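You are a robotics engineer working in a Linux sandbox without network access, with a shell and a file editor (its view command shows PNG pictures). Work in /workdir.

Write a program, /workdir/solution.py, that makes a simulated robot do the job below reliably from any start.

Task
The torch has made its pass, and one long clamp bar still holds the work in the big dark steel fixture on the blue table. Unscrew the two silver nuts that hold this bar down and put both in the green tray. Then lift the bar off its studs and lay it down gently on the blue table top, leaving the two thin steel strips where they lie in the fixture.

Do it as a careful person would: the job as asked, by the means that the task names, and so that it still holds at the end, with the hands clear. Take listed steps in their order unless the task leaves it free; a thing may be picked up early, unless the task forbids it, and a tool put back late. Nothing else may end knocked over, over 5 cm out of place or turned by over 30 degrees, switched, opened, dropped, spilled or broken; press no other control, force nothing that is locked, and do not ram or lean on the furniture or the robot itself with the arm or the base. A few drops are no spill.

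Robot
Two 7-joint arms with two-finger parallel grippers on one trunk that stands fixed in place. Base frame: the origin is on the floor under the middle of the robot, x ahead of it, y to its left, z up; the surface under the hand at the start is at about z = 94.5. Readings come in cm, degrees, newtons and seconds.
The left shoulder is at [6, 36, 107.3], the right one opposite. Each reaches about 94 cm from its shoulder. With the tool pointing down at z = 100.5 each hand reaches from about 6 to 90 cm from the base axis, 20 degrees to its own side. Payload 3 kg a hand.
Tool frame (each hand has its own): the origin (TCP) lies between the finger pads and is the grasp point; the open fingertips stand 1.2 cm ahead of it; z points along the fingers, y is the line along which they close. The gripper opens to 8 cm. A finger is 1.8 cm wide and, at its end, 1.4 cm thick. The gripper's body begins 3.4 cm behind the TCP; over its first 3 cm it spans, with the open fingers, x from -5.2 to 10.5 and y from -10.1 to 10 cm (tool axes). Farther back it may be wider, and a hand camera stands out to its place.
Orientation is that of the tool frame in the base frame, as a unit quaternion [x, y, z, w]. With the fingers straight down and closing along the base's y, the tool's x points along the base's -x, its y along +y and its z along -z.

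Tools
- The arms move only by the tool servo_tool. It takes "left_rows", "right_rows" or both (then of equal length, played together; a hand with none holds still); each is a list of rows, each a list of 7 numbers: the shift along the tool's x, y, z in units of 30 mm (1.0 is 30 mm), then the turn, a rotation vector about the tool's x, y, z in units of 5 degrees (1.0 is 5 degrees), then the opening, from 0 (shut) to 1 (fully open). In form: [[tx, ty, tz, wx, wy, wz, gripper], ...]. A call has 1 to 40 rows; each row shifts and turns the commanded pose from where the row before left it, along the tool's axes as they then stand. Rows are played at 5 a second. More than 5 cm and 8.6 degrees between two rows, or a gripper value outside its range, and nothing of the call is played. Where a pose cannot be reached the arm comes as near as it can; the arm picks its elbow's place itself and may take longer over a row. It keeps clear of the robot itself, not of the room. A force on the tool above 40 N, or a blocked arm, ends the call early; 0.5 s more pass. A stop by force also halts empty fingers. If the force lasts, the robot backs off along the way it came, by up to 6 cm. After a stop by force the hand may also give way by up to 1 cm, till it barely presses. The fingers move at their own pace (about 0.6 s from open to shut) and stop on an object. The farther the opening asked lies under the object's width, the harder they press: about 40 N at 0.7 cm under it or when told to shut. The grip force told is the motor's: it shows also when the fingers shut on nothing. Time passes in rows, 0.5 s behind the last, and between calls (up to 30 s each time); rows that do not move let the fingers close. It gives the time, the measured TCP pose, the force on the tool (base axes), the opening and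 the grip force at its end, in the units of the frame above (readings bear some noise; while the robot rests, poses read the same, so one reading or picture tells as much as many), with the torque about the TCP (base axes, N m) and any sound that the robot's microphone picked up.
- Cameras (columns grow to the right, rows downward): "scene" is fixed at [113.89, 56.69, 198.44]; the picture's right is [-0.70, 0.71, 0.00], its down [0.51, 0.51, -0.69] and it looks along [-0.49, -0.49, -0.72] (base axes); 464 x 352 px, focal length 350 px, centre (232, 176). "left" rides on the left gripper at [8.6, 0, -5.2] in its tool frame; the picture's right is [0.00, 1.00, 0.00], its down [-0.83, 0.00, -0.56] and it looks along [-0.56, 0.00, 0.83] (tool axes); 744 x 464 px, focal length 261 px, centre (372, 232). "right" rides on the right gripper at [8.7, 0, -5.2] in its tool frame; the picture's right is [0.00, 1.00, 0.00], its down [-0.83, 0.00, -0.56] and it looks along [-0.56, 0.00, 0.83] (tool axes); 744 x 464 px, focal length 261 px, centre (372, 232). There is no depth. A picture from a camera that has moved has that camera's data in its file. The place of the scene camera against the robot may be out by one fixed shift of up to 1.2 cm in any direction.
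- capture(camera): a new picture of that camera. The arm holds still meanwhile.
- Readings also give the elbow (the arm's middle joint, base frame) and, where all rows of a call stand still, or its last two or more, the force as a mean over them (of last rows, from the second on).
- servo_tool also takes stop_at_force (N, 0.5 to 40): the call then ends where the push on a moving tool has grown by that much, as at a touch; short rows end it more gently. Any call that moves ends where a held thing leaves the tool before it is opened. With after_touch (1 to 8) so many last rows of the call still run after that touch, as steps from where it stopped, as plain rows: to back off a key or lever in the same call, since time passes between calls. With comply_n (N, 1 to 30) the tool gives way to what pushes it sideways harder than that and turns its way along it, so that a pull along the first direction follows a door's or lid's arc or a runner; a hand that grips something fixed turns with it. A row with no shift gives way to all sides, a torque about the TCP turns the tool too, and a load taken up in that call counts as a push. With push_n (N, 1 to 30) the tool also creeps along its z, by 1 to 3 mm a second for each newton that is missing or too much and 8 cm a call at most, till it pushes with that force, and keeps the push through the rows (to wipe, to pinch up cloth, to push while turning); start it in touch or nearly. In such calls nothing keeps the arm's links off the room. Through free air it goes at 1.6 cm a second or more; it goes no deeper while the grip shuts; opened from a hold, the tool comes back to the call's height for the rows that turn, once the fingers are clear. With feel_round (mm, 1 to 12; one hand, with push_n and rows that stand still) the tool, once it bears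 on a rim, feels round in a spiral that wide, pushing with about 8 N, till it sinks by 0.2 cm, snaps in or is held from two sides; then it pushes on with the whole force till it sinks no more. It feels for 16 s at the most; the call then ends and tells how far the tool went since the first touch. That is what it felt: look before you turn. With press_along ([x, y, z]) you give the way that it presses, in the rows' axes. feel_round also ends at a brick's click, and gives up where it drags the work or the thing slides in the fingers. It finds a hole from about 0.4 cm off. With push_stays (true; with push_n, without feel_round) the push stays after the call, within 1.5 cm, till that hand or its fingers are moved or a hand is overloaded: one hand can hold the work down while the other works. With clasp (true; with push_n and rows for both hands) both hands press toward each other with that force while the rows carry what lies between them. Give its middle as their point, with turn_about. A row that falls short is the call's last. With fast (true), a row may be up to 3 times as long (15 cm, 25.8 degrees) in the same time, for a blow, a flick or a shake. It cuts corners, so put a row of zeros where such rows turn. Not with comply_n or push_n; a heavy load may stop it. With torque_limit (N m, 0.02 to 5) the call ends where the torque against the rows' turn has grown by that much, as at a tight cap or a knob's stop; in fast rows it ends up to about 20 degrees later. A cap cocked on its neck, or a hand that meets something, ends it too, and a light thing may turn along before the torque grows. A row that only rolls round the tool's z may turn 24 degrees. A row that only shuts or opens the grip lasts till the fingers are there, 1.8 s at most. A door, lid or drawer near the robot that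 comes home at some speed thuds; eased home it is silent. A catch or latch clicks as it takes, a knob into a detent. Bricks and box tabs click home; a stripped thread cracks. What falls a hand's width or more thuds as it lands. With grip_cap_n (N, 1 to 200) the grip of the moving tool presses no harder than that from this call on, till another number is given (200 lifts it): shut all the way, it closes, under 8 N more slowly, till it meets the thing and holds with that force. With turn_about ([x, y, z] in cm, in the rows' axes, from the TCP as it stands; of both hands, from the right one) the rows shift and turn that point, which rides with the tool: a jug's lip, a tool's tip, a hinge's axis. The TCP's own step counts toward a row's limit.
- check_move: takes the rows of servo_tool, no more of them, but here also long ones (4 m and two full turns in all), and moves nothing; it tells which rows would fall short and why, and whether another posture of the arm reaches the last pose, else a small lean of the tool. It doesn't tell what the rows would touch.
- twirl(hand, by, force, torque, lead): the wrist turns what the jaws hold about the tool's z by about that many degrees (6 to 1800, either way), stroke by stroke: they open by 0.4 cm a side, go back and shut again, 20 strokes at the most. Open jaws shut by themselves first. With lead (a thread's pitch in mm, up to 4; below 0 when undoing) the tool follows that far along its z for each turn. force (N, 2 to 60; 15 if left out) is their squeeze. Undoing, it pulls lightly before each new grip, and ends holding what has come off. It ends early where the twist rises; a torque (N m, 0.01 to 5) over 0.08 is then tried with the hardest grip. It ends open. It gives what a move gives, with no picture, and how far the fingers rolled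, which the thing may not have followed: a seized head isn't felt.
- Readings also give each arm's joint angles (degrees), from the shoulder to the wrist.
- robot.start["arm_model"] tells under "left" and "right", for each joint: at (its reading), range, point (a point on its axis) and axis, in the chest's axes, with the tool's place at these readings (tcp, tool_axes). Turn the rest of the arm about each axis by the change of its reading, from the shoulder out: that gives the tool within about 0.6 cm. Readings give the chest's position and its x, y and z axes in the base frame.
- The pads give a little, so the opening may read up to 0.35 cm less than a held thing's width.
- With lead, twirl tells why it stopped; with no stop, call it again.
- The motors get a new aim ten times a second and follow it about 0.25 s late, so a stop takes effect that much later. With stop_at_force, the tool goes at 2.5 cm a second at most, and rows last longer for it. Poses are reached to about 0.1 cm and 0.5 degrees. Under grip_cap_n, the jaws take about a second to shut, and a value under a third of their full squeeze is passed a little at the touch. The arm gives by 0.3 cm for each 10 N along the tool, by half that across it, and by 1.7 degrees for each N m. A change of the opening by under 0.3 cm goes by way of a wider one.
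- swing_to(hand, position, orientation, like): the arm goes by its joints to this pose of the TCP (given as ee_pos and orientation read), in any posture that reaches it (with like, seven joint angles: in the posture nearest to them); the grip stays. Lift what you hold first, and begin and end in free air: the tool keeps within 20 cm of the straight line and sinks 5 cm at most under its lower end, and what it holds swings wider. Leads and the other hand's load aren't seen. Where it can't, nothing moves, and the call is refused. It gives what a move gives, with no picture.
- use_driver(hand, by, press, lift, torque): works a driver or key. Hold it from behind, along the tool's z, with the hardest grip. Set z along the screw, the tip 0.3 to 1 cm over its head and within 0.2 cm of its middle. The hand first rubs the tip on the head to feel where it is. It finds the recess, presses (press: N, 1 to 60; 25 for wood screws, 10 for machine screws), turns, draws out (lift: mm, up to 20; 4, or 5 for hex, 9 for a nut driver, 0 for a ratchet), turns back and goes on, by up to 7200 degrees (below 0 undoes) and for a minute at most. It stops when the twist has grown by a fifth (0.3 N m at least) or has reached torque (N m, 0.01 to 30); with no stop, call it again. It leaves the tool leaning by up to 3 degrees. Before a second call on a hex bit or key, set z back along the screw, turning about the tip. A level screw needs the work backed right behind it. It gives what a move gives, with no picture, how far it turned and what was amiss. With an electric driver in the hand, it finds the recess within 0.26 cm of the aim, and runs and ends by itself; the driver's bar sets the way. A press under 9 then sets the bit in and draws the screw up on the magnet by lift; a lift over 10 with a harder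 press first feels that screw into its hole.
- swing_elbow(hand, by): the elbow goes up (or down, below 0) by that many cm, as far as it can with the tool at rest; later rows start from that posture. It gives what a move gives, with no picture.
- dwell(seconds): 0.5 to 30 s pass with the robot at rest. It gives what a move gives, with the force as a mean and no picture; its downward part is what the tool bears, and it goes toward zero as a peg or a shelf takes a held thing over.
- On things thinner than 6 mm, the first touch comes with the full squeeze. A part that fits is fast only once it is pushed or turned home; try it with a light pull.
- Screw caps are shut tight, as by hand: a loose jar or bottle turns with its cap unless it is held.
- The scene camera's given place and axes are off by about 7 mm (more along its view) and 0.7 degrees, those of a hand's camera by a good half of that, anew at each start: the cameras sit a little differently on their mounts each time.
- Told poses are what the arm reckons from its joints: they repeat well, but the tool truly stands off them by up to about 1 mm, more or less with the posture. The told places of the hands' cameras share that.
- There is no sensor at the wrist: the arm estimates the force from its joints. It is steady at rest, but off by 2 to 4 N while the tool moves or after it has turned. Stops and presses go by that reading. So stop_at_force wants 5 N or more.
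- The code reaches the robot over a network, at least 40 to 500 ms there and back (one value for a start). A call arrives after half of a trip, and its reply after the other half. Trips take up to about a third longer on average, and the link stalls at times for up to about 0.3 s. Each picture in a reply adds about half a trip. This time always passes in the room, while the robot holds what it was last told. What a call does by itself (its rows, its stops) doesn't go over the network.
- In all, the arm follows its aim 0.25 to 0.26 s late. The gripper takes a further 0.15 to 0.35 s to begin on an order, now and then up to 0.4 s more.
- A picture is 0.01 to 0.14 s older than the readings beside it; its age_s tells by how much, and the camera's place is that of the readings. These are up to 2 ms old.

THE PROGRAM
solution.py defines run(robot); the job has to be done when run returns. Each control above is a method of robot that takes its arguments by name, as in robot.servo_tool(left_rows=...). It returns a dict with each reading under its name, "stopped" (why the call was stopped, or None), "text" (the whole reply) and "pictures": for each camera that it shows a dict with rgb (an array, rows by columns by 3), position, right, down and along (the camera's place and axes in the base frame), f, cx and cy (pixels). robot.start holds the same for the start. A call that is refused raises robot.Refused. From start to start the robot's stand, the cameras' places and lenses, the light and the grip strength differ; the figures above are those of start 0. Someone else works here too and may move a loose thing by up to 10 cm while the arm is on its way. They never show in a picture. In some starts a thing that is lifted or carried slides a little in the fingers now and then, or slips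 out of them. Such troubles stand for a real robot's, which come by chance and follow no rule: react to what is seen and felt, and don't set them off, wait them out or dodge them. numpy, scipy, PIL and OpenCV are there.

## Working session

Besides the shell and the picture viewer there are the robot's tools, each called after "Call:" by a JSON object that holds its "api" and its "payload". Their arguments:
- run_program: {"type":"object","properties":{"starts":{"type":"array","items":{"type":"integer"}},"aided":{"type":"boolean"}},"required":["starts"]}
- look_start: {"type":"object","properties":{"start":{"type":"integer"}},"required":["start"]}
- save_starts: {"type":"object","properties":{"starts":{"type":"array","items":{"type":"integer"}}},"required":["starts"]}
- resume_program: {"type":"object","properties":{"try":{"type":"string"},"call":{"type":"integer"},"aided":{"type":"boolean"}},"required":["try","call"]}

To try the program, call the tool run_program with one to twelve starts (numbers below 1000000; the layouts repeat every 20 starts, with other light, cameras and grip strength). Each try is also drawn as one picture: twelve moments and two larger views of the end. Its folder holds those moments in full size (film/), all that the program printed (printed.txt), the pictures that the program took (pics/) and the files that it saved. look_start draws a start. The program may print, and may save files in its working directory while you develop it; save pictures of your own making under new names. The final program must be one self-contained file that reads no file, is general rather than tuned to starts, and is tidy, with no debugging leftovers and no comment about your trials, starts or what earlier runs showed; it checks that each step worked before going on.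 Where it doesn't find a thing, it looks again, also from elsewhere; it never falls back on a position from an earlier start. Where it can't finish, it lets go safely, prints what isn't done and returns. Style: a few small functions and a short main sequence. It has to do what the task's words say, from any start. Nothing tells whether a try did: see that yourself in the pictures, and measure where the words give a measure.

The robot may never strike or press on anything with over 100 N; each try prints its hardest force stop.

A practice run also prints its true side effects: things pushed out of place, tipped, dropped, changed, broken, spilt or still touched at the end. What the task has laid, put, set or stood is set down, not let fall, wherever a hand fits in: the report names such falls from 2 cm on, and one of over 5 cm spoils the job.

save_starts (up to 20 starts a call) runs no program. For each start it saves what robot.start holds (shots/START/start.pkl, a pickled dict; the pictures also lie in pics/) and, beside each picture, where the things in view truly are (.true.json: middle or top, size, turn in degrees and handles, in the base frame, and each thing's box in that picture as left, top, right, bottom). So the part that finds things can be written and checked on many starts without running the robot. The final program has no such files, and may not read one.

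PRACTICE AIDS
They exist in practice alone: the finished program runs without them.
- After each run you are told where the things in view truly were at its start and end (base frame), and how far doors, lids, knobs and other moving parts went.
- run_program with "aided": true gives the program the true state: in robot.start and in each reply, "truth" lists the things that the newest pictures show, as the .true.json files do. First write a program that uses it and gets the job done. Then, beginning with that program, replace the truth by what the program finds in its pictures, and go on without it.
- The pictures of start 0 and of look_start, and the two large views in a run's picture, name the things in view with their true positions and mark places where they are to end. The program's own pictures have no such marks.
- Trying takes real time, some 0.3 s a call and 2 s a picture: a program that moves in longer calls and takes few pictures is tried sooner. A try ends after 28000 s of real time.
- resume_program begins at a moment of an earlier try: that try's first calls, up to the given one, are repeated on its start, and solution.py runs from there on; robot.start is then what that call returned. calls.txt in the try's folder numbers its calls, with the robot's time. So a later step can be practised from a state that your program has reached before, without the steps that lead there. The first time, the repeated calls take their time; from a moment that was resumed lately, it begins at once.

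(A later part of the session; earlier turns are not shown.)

Call:
{"api": "resume_program", "payload": {"try": "runs/002_start0", "call": 19, "aided": true}}

```text
start 0: the program ran to its end; ended at 792 s after 46 calls; force stops 0; side effects: nut is still touched; picture: runs/003_start0/film.png
truly, at the start (base frame, cm): steel clamping fixture middle [62.6, 0.8, 97.6], turned -90.0 degrees; clamp bar middle [57.6, 0.8, 97.8], turned -90.0 degrees; blue table top [63.0, 0.0, 94.5], turned -90.0 degrees; steel coupon middle [58.8, 0.8, 97.1], turned -90.0 degrees; steel coupon middle [66.4, 0.8, 97.1], turned -90.0 degrees; flange nut middle [57.6, -18.0, 99.0], turned -90.0 degrees; flange nut middle [57.6, 19.6, 99.0], turned -90.0 degrees; green finished work tray middle [45.5, -43.0, 96.5], turned -90.0 degrees; cover glass drawer middle [64.0, 51.5, 104.7], slid to -0.0 (shut 0.0, open 8.2); red weld button middle [80.9, 47.6, 108.8], slid to -0.0 (shut 0.0, open 0.5); jig bolt middle [91.2, -3.3, 97.4], turned -90.0 degrees
truly, at the end (base frame, cm): steel clamping fixture middle [62.6, 0.8, 97.6], turned -90.0 degrees; clamp bar middle [57.6, 0.8, 97.8], turned -90.0 degrees; blue table top [63.0, 0.0, 94.5], turned -90.0 degrees; steel coupon middle [58.8, 0.8, 97.1], turned -90.0 degrees; steel coupon middle [66.4, 0.8, 97.1], turned -90.0 degrees; flange nut middle [57.6, 19.6, 102.0], turned -9.0 degrees; flange nut middle [57.6, -18.0, 101.5], turned 7.0 degrees; green finished work tray middle [45.2, -42.4, 96.5], turned -91.0 degrees; cover glass drawer middle [64.0, 51.5, 104.7], slid to -0.0 (shut 0.0, open 8.2); red weld button middle [80.9, 47.6, 108.8], slid to -0.0 (shut 0.0, open 0.5); jig bolt middle [91.2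, 4.9, 97.4], turned -90.0 degrees; jig bolt middle [91.2, -3.3, 97.4], turned -90.0 degrees; laser welding torch middle [87.9, 53.3, 105.8], turned -99.0 degrees; square steel workpiece middle [93.1, 0.8, 95.8], turned -90.0 degrees; curved steel piece middle [93.8, 0.8, 97.4], turned -90.0 degrees; jig bolt middle [96.8, 3.4, 97.4], turned -90.0 degrees
truly, parts that move: cover glass drawer slides from 0 (shut) to 82 (open) mm: -0 at the start, -0 to -0 on the way, -0 at the end; red weld button slides from 0 (shut) to 5 (open) mm: -0 at the start, -0 to -0 on the way, -0 at the end
0.1 J [11.3, 3.2, 6.5, 124.4, -1.1, 52.7, 99.9] stop None pics []
[{'name': 'flange nut', 'centre': [57.6, 19.6, 100.0], 'size': [2.9, 3.4, 1.5], 'yaw': 170.0, 'tilt': 0, 'foot_top_z': [99.2, 100.7]}, {'name': 'flange nut', 'centre': [57.6, -18.0, 101.5], 'size': [2.9, 3.4, 1.5], 'yaw': 7.0, 'tilt': 0, 'foot_top_z': [100.7, 102.2]}]
time_s: 632.0 | the right forearm leant on something, up to 8 N | fingers rolled: -890.0 | strokes: 6
twirl t 632.0 [57.59, 19.58, 101.3] [ 0.4  0.  71.3] F [-1.2, 1.4, -1.0] T [-0.22, -0.2, 0.02] gap 3.74 0.1 J [11.0, 2.8, 6.8, 124.1, -0.7, 53.5, 89.5] stop None pics []
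[{'name': 'flange nut', 'centre': [57.6, 19.6, 100.5], 'size': [2.9, 3.4, 1.5], 'yaw': -19.0, 'tilt': 0, 'foot_top_z': [99.7, 101.2]}, {'name': 'flange nut', 'centre': [57.6, -18.0, 101.5], 'size': [2.9, 3.4, 1.5], 'yaw': 7.0, 'tilt': 0, 'foot_top_z': [100.7, 102.2]}]
time_s: 708.5 | the right forearm leant on something, up to 5 N | fingers rolled: -910.0 | strokes: 6
twirl t 708.5 [57.6, 19.58, 101.77] [-0.5  0.4 80.9] F [-1.6, 1.8, 0.5] T [-0.17, -0.23, 0.03] gap 3.74 0.0 J [10.8, 2.2, 6.8, 124.1, 0.3, 53.5, 98.3] stop None pics []
[{'name': 'flange nut', 'centre': [57.6, 19.6, 101.0], 'size': [2.9, 3.4, 1.5], 'yaw': 171.0, 'tilt': 0, 'foot_top_z': [100.2, 101.7]}, {'name': 'flange nut', 'centre': [57.6, -18.0, 101.5], 'size': [2.9, 3.4, 1.5], 'yaw': 7.0, 'tilt': 0, 'foot_top_z': [100.7, 102.2]}]
time_s: 772.1 | fingers rolled: -720.0 | strokes: 5
twirl t 772.1 [57.61, 19.63, 102.19] [-0.4  0.  80.9] F [-2.0, 0.8, -0.1] T [-0.11, -0.3, 0.02] gap 3.74 0.1 J [10.2, 1.9, 7.4, 123.9, -0.1, 54.0, 98.6] stop None pics []
[{'name': 'flange nut', 'centre': [57.6, 19.6, 101.4], 'size': [2.9, 3.4, 1.5], 'yaw': 171.0, 'tilt': 0, 'foot_top_z': [100.6, 102.1]}, {'name': 'flange nut', 'centre': [57.6, -18.0, 101.5], 'size': [2.9, 3.4, 1.5], 'yaw': 7.0, 'tilt': 0, 'foot_top_z': [100.7, 102.2]}]
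time_s: 790.6 | fingers rolled: -180.0 | strokes: 2 | stopped: it has come off its thread and is still held
twirl t 790.6 [57.56, 19.56, 102.75] [-0.1 -0.1 80.8] F [-0.2, 2.2, -0.7] T [-0.22, -0.13, 0.02] gap 2.35 27.5 J [10.1, 1.5, 7.6, 123.5, -0.2, 54.8, 98.7] stop it has come off its thread and is still held pics []
[{'name': 'flange nut', 'centre': [57.6, 19.6, 102.0], 'size': [2.9, 3.4, 1.5], 'yaw': -9.0, 'tilt': 0, 'foot_top_z': [101.2, 102.7]}, {'name': 'flange nut', 'centre': [57.6, -18.0, 101.5], 'size': [2.9, 3.4, 1.5], 'yaw': 7.0, 'tilt': 0, 'foot_top_z': [100.7, 102.2]}]
```

```bash
cd /workdir/runs/003_start0; ls pics | grep png | tr '\n' ' '; cat printed.txt | cut -c1-420 | head -50
```

```text
026_right.png 029_right.png 031_right.png 035_right.png 038_right.png 041_right.png 064_left.png 067_left.png 070_left.png 073_left.png 076_left.png 078_left.png 079_scene.png time_s: 381.2 | fingers rolled: -530.0 | strokes: 4 | stopped: it has come off its thread and is still held
twirl t 381.2 [57.53, -17.98, 102.81] [   1.5    0.5 -159.8] F [2.6, -2.1, -4.0] T [0.54, 0.63, 0.55] gap 2.35 27.2 J [5.4, 1.8, 13.9, 123.3, -0.2, 53.8, -180.8] stop it has come off its thread and is still held pics []
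{'stopped': 'it has come off its thread and is still held', 'time_s': 381.2, 'fingers rolled': -530.0, 'strokes': 4, 'pictures': {}}
[{'name': 'flange nut', 'centre': [57.6, -18.0, 101.9], 'size': [2.9, 3.4, 1.5], 'yaw': -70.0, 'tilt': 1, 'foot_top_z': [101.2, 102.7]}, {'name': 'flange nut', 'centre': [57.6, 19.6, 99.0], 'size': [2.9, 3.4, 1.5], 'yaw': -90.0, 'tilt': 0, 'foot_top_z': [98.3, 99.8]}]
go t 383.7 [57.47, -18.0, 105.84] [   1.5    0.5 -159.8] F [1.3, 1.7, -0.7] T [-0.24, 0.17, 0.05] gap 2.33 38.9 J [5.3, -0.2, 13.8, 121.0, 0.4, 58.1, -181.2] stop None pics []
[{'name': 'flange nut', 'centre': [57.5, -18.0, 105.0], 'size': [2.9, 3.4, 1.5], 'yaw': -70.0, 'tilt': 1, 'foot_top_z': [104.2, 105.7]}, {'name': 'flange nut', 'centre': [57.6, 19.6, 99.0], 'size': [2.9, 3.4, 1.5], 'yaw': -90.0, 'tilt': 0, 'foot_top_z': [98.3, 99.8]}]
go t 385.4 [57.56, -18.06, 111.81] [   1.5    0.5 -159.8] F [0.9, -0.5, -0.2] T [-0.06, 0.21, -0.06] gap 2.33 39.4 J [5.3, -2.9, 13.5, 115.0, 1.0, 66.7, -181.7] stop None pics []
go t 391.4 [57.49, -18.01, 111.85] [  0.5  -0.1 -83.5] F [0.1, 2.3, 0.4] T [-0.39, 0.03, 0.09] gap 2.33 38.8 J [142.8, -98.7, -51.0, 107.2, -87.4, 129.4, -208.7] stop None pics []
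go t 392.4 [57.47, -18.01, 111.87] [  0.5  -0.1 -83.5] F [-0.2, 2.3, 0.7] T [-0.39, 0.0, 0.09] gap 2.33 39.7 J [142.8, -98.7, -51.0, 107.2, -87.4, 129.4, -208.8] stop None pics []
[{'name': 'flange nut', 'centre': [57.5, -18.0, 111.0], 'size': [2.9, 3.4, 1.5], 'yaw': 7.0, 'tilt': 2, 'foot_top_z': [110.2, 111.8]}, {'name': 'flange nut', 'centre': [57.6, 19.6, 99.0], 'size': [2.9, 3.4, 1.5], 'yaw': -90.0, 'tilt': 0, 'foot_top_z': [98.3, 99.8]}]
go t 393.9 [57.47, -18.01, 111.87] [  0.5  -0.1 -83.5] F [-0.1, 2.5, 0.5] T [-0.41, 0.01, 0.08] gap 2.33 39.6 J [142.8, -98.7, -51.0, 107.2, -87.4, 129.4, -208.8] stop None pics []
go t 394.9 [57.47, -18.02, 111.87] [  0.5  -0.1 -83.5] F [0.1, 0.0, -0.6] T [0.02, 0.01, 0.0] gap 2.33 39.6 J [142.8, -98.7, -51.0, 107.2, -87.4, 129.4, -208.8] stop None pics []
[{'name': 'flange nut', 'centre': [57.5, -18.0, 111.0], 'size': [2.9, 3.4, 1.5], 'yaw': 7.0, 'tilt': 2, 'foot_top_z': [110.2, 111.8]}, {'name': 'flange nut', 'centre': [57.6, 19.6, 99.0], 'size': [2.9, 3.4, 1.5], 'yaw': -90.0, 'tilt': 0, 'foot_top_z': [98.3, 99.8]}]
jaw t 397.0 [57.48, -18.02, 111.89] [  0.4  -0.3 -83.4] F [-0.6, 0.0, 0.0] T [0.0, -0.04, 0.0] gap 4.03 0.0 J [142.8, -98.7, -51.0, 107.2, -87.5, 129.4, -208.9] stop None pics []
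go t 398.0 [57.48, -18.02, 111.89] [  0.4  -0.3 -83.4] F [-0.5, -0.1, 0.2] T [0.0, -0.03, 0.01] gap 4.03 0.0 J [142.8, -98.7, -51.0, 107.2, -87.5, 129.4, -208.9] stop None pics []
[{'name': 'flange nut', 'centre': [57.6, 19.6, 99.0], 'size': [2.9, 3.4, 1.5], 'yaw': -90.0, 'tilt': 0, 'foot_top_z': [98.3, 99.8]}, {'name': 'flange nut', 'centre': [57.6, -18.0, 101.5], 'size': [2.9, 3.4, 1.5], 'yaw': 7.0, 'tilt': 0, 'foot_top_z': [100.7, 102.2]}]
go t 399.5 [57.48, -18.02, 111.89] [  0.4  -0.3 -83.4] F [-0.4, -0.1, 0.1] T [0.01, -0.01, 0.0] gap 4.03 0.1 J [142.8, -98.7, -51.0, 107.2, -87.5, 129.4, -208.9] stop None pics []
[45.5, -43, 97] 0 left hand would fall short: row 2, 3, 4 (row 2: the arm would meet the other arm; short by 8.8 cm and 9.0 degrees; no clear posture reaches the last pose from here)
[45.5, -43, 97] 20 left hand would fall short: row 3, 4 (row 3: the arm would meet the other arm; short by 13.5 cm and 13.0 degrees; no clear posture reaches the last pose from here)
[45.5, -43, 97] 35 left hand would fall short: row 3, 4 (row 3: the arm would meet the other arm; short by 10.7 cm and 12.0 degrees; no clear posture reaches the last pose from here)
[40, -36, 97] 0 left hand would fall short: row 3, 4 (row 3: the arm would meet the other arm; short by 11.4 cm and 12.0 degrees; no clear posture reaches the last pose from here; it does with the tool turned by [-13.0, -7.0, 0.0] degrees about the base axes)
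[40, -36, 97] 20 every row is in reach
[40, -36, 97] 35 every row is in reach
[45.5, -36, 97] 0 left hand would fall short: row 2, 3, 4 (row 2: the arm would meet the other arm; short by 5.0 cm and 5.0 degrees; no clear posture reaches the last pose from here; it does with the tool turned by [-26.0, -15.0, 0.0] degrees about the base axes)
[45.5, -36, 97] 20 left hand would fall short: row 3, 4 (row 3: the arm would meet the other arm; short by 7.4 cm and 8.0 degrees; no clear posture reaches the last pose from here; it does with the tool turned by [-4.0, -14.0, 4.0] degrees about the base axes)
[45.5, -36, 97] 35 left hand would fall short: row 3, 4 (row 3: the arm would meet the other arm; short by 2.7 cm and 3.0 degrees; another posture of the arm reaches the last pose)
[50, -36, 97] 0 left hand would fall short: row 2, 3, 4 (row 2: the arm would meet the other arm; short by 5.6 cm and 6.0 degrees; no clear posture reaches the last pose from here; it does with the tool turned by [-26.0, -15.0, 0.0] degrees about the base axes)
[50, -36, 97] 20 left hand would fall short: row 2, 3, 4 (row 2: the arm would meet the other arm; short by 3.0 cm and 3.0 degrees; no clear posture reaches the last pose from here; it does with the tool turned by [-4.0, -14.0, 4.0] degrees about the base axes)
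[50, -36, 97] 35 left hand would fall short: row 3, 4 (row 3: the arm would meet the other arm; short by 4.8 cm and 6.0 degrees; another posture of the arm reaches the last pose)
[55, -40, 97] 0 left hand would fall short: row 2, 3, 4 (row 2: the arm would meet the other arm; short by 7.9 cm and 8.0 degrees; no clear posture reaches the last pose from here)
[55, -40, 97] 20 left hand would fall short: row 2, 3, 4 (row 2: the arm would meet the other arm; short by 6.1 cm and 6.0 degrees; no clear posture reaches the last pose from here)
[55, -40, 97] 35 left hand would fall short: row 2, 3, 4 (row 2: the arm would meet the other arm; short by 4.4 cm and 5.0 degrees; another posture of the arm reaches the last pose)
go t 405.4 [57.55, 19.55, 102.0] [0. 0. 0.] F [1.2, 0.2, -0.3] T [0.01, 0.24, 0.02] gap 4.01 0.0 J [8.2, 2.1, 9.6, 123.9, -0.4, 54.1, 18.0] stop None pics []
go t 407.0 [57.58, 19.7, 99.92] [0. 0. 0.] F [0.4, 1.1, -0.3] T [-0.1, -0.05, 0.04] gap 4.01 0.0 J [8.2, 3.7, 9.5, 125.2, -0.8, 51.2, 18.1] stop None pics []
jaw t 408.6 [57.57, 19.58, 99.93] [-0.1  0.   0. ] F [-1.8, -1.3, -0.1] T [-0.05, -0.08, -0.01] gap 2.33 40.2 J [8.2, 3.7, 9.5, 125.2, -0.7, 51.2, 18.1] stop None pics []
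time_s: 478.1 | the right forearm leant on something, up to 9 N | fingers rolled: -801.0 | strokes: 6
twirl t 478.1 [57.58, 19.6, 100.32] [ 0.4 -0.6 80.7] F [-0.1, 2.2, -0.3] T [-0.29, -0.14, -0.04] gap 3.65 0.0 J [11.1, 3.4, 6.8, 125.0, -1.4, 51.6, 99.4] stop None pics []
[{'name': 'flange nut', 'centre': [57.6, 19.6, 99.5], 'size': [2.9, 3.4, 1.5], 'yaw': -9.0, 'tilt': 0, 'foot_top_z': [98.7, 100.2]}, {'name': 'flange nut', 'centre': [57.6, -18.0, 101.5], 'size': [2.9, 3.4, 1.5], 'yaw': 7.0, 'tilt': 0, 'foot_top_z': [100.7, 102.2]}]
time_s: 554.9 | the right forearm leant on something, up to 8 N | fingers rolled: -900.0 | strokes: 6
twirl t 554.9 [57.61, 19.59, 100.77] [ 0.6 -0.4 81.4] F [-0.6, 0.6, 0.2] T [-0.01, -0.14, 0.0] gap 3.74 0.1 J [11.3, 3.2, 6.5, 124.4, -1.1, 52.7, 99.9] stop None pics []
[{'name': 'flange nut', 'centre': [57.6, 19.6, 100.0], 'size': [2.9, 3.4, 1.5], 'yaw': 170.0, 'tilt': 0, 'foot_top_z': [99.2, 100.7]}, {'name': 'flange nut', 'centre': [57.6, -18.0, 101.5], 'size': [2.9, 3.4, 1.5], 'yaw': 7.0, 'tilt': 0, 'foot_top_z': [100.7, 102.2]}]
time_s: 632.0 | the right forearm leant on something, up to 8 N | fingers rolled: -890.0 | strokes: 6
twirl t 632.0 [57.59, 19.58, 101.3] [ 0.4  0.  71.3] F [-1.2, 1.4, -1.0] T [-0.22, -0.2, 0.02] gap 3.74 0.1 J [11.0, 2.8, 6.8, 124.1, -0.7, 53.5, 89.5] stop None pics []
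[{'name': 'flange nut', 'centre': [57.6, 19.6, 100.5], 'size': [2.9, 3.4, 1.5], 'yaw': -19.0, 'tilt': 0, 'foot_top_z': [99.7, 101.2]}, {'name': 'flange nut', 'centre': [57.6, -18.0, 101.5], 'size': [2.9, 3.4, 1.5], 'yaw': 7.0, 'tilt': 0, 'foot_top_z': [100.7, 102.2]}]
time_s: 708.5 | the right forearm leant on something, up to 5 N | fingers rolled: -910.0 | strokes: 6
twirl t 708.5 [57.6, 19.58, 101.77] [-0.5  0.4 80.9] F [-1.6, 1.8, 0.5] T [-0.17, -0.23, 0.03] gap 3.74 0.0 J [10.8, 2.2, 6.8, 124.1, 0.3, 53.5, 98.3] stop None pics []
[{'name': 'flange nut', 'centre': [57.6, 19.6, 101.0], 'size': [2.9, 3.4, 1.5], 'yaw': 171.0, 'tilt': 0, 'foot_top_z': [100.2, 101.7]}, {'name': 'flange nut', 'centre': [57.6, -18.0, 101.5], 'size': [2.9, 3.4, 1.5], 'yaw': 7.0, 'tilt': 0, 'foot_top_z': [100.7, 102.2]}]
time_s: 772.1 | fingers rolled: -720.0 | strokes: 5
twirl t 772.1 [57.61, 19.63, 102.19] [-0.4  0.  80.9] F [-2.0, 0.8, -0.1] T [-0.11, -0.3, 0.02] gap 3.74 0.1 J [10.2, 1.9, 7.4, 123.9, -0.1, 54.0, 98.6] stop None pics []
[{'name': 'flange nut', 'centre': [57.6, 19.6, 101.4], 'size': [2.9, 3.4, 1.5], 'yaw': 171.0, 'tilt': 0, 'foot_top_z': [100.6, 102.1]}, {'name': 'flange nut', 'centre': [57.6, -18.0, 101.5], 'size': [2.9, 3.4, 1.5], 'yaw': 7.0, 'tilt': 0, 'foot_top_z': [100.7, 102.2]}]
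```

View /workdir/runs/003_start0/film.png

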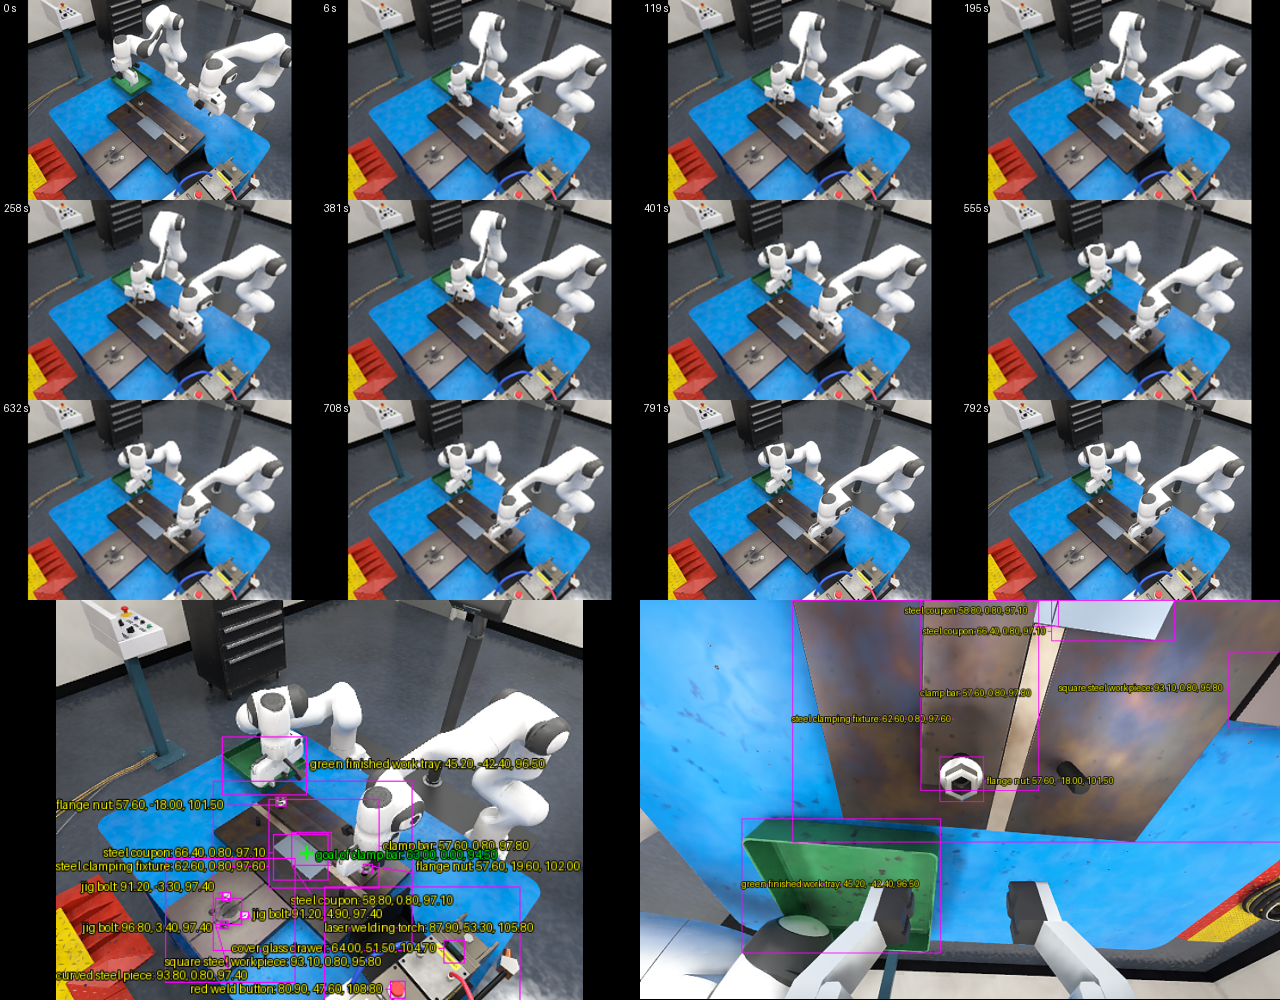

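```bash
cd /workdir; cat > lib0.py <<'E'
import numpy as np, cv2, pickle, time
from scipy.spatial.transform import Rotation as Rot
DOWN = Rot.from_quat([0,1,0,0])
HANDS=('left','right')
MID={'left':-60,'right':60}
def down(yaw=0): return Rot.from_euler('z',yaw,degrees=True)*DOWN
def short(r): return ' | '.join(l for l in r['text'].split('\n') if not l.startswith(('left_','right_','chest','time_s','left joints','right joints')))
class R:
    def __init__(s,robot):
        s.robot=robot; s.now=robot.start; s.grip={h:(min(1,robot.start[h+'_finger_gap']/8) if robot.start[h+'_grip_force']<5 else 0) for h in HANDS}; s.n=0
    def pos(s,h): return np.array(s.now[h+'_ee_pos'])
    def rot(s,h): return Rot.from_quat(s.now[h+'_orientation'])
    def yaw(s,h):
        x=s.rot(h).apply([-1,0,0]); return (np.degrees(np.arctan2(x[1],x[0]))-MID[h]+180)%360-180+MID[h]
    def say(s,tag,h):
        n=s.now
        print(tag,h[0],'t',n['time_s'],n[h+'_ee_pos'],round(s.yaw(h),1),np.round(np.degrees(s.rot(h).apply([0,0,1])[:2]),1),'F',n[h+'_contact_force'],'T',n[h+'_torque'],'gap',n[h+'_finger_gap'],n[h+'_grip_force'],'J',np.round(n[h+'_joint angles']).astype(int).tolist(),short(n))
    def rows(s,h,p,yaw,n):
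        r=s.rot(h); d=(np.asarray(p)-s.pos(h))/n; out=[]
        for y in np.linspace(s.yaw(h),yaw,n+1)[1:]:
            out.append([float(x) for x in [*(r.inv().apply(d)/3),*((r.inv()*down(y)).as_rotvec(degrees=True)/5),s.grip[h]]]); r=down(y)
        return out
    def go(s,goals,step=3.5,**kw):
        n=1
        for h,(p,y) in goals.items():
            n=max(n,int(np.ceil(np.linalg.norm(np.asarray(p)-s.pos(h))/step)),int(np.ceil(abs(y-s.yaw(h))/7.5)))
        n=min(n,40)
        return s.play({h:s.rows(h,p,y,n) for h,(p,y) in goals.items()},'go',**kw)
    def play(s,rows,tag='play',**kw):
        s.now=s.robot.servo_tool(**{h+'_rows':r for h,r in rows.items()},**kw)
        for h in rows: s.say(tag,h)
        return s.now
    def jaw(s,hs,g,**kw):
        for h in hs: s.grip[h]=g
        s.play({h:[[0,0,0,0,0,0,g]]*3 for h in hs},'jaw',**kw)
    def cap(s,c,tag=None):
        r=s.robot.capture(camera=c); s.last=r
        if tag:
            pickle.dump({'pic':r['pictures'][c],'truth':r.get('truth')},open(f'{tag}_{c}.pkl','wb'))
        return r['pictures'][c]
def things(r,name): return [t for t in r['truth'] if t['name']==name]
def tell(r,*names): print('   TRUTH',[(t['name'][:9],t['centre'],t['yaw'],t['tilt']) for n in names for t in things(r,n)])
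E
cat lib0.py > solution.py; cat >> solution.py <<'E'
def run(robot):
    print('wall',time.time())
    b=R(robot)
    nuts=sorted({tuple(t['centre']) for t in things(robot.start,'flange nut')},key=lambda c:c[1])
    N={'right':np.array(nuts[0]),'left':np.array(nuts[-1])}
    b.go({'left':([48,18,124],0),'right':([48,-18,124],0)})
    b.cap('left','look'); b.cap('right','look')
    b.go({h:(N[h]+[8.6,0,10],0) for h in N})
    b.cap('left','a'); b.cap('right','a')
    b.go({h:(N[h]+[-8.6,0,10],MID[h]*3) for h in N})
    b.cap('left','b'); b.cap('right','b')
    print('wall',time.time())
E
```

```text
(no output)
```

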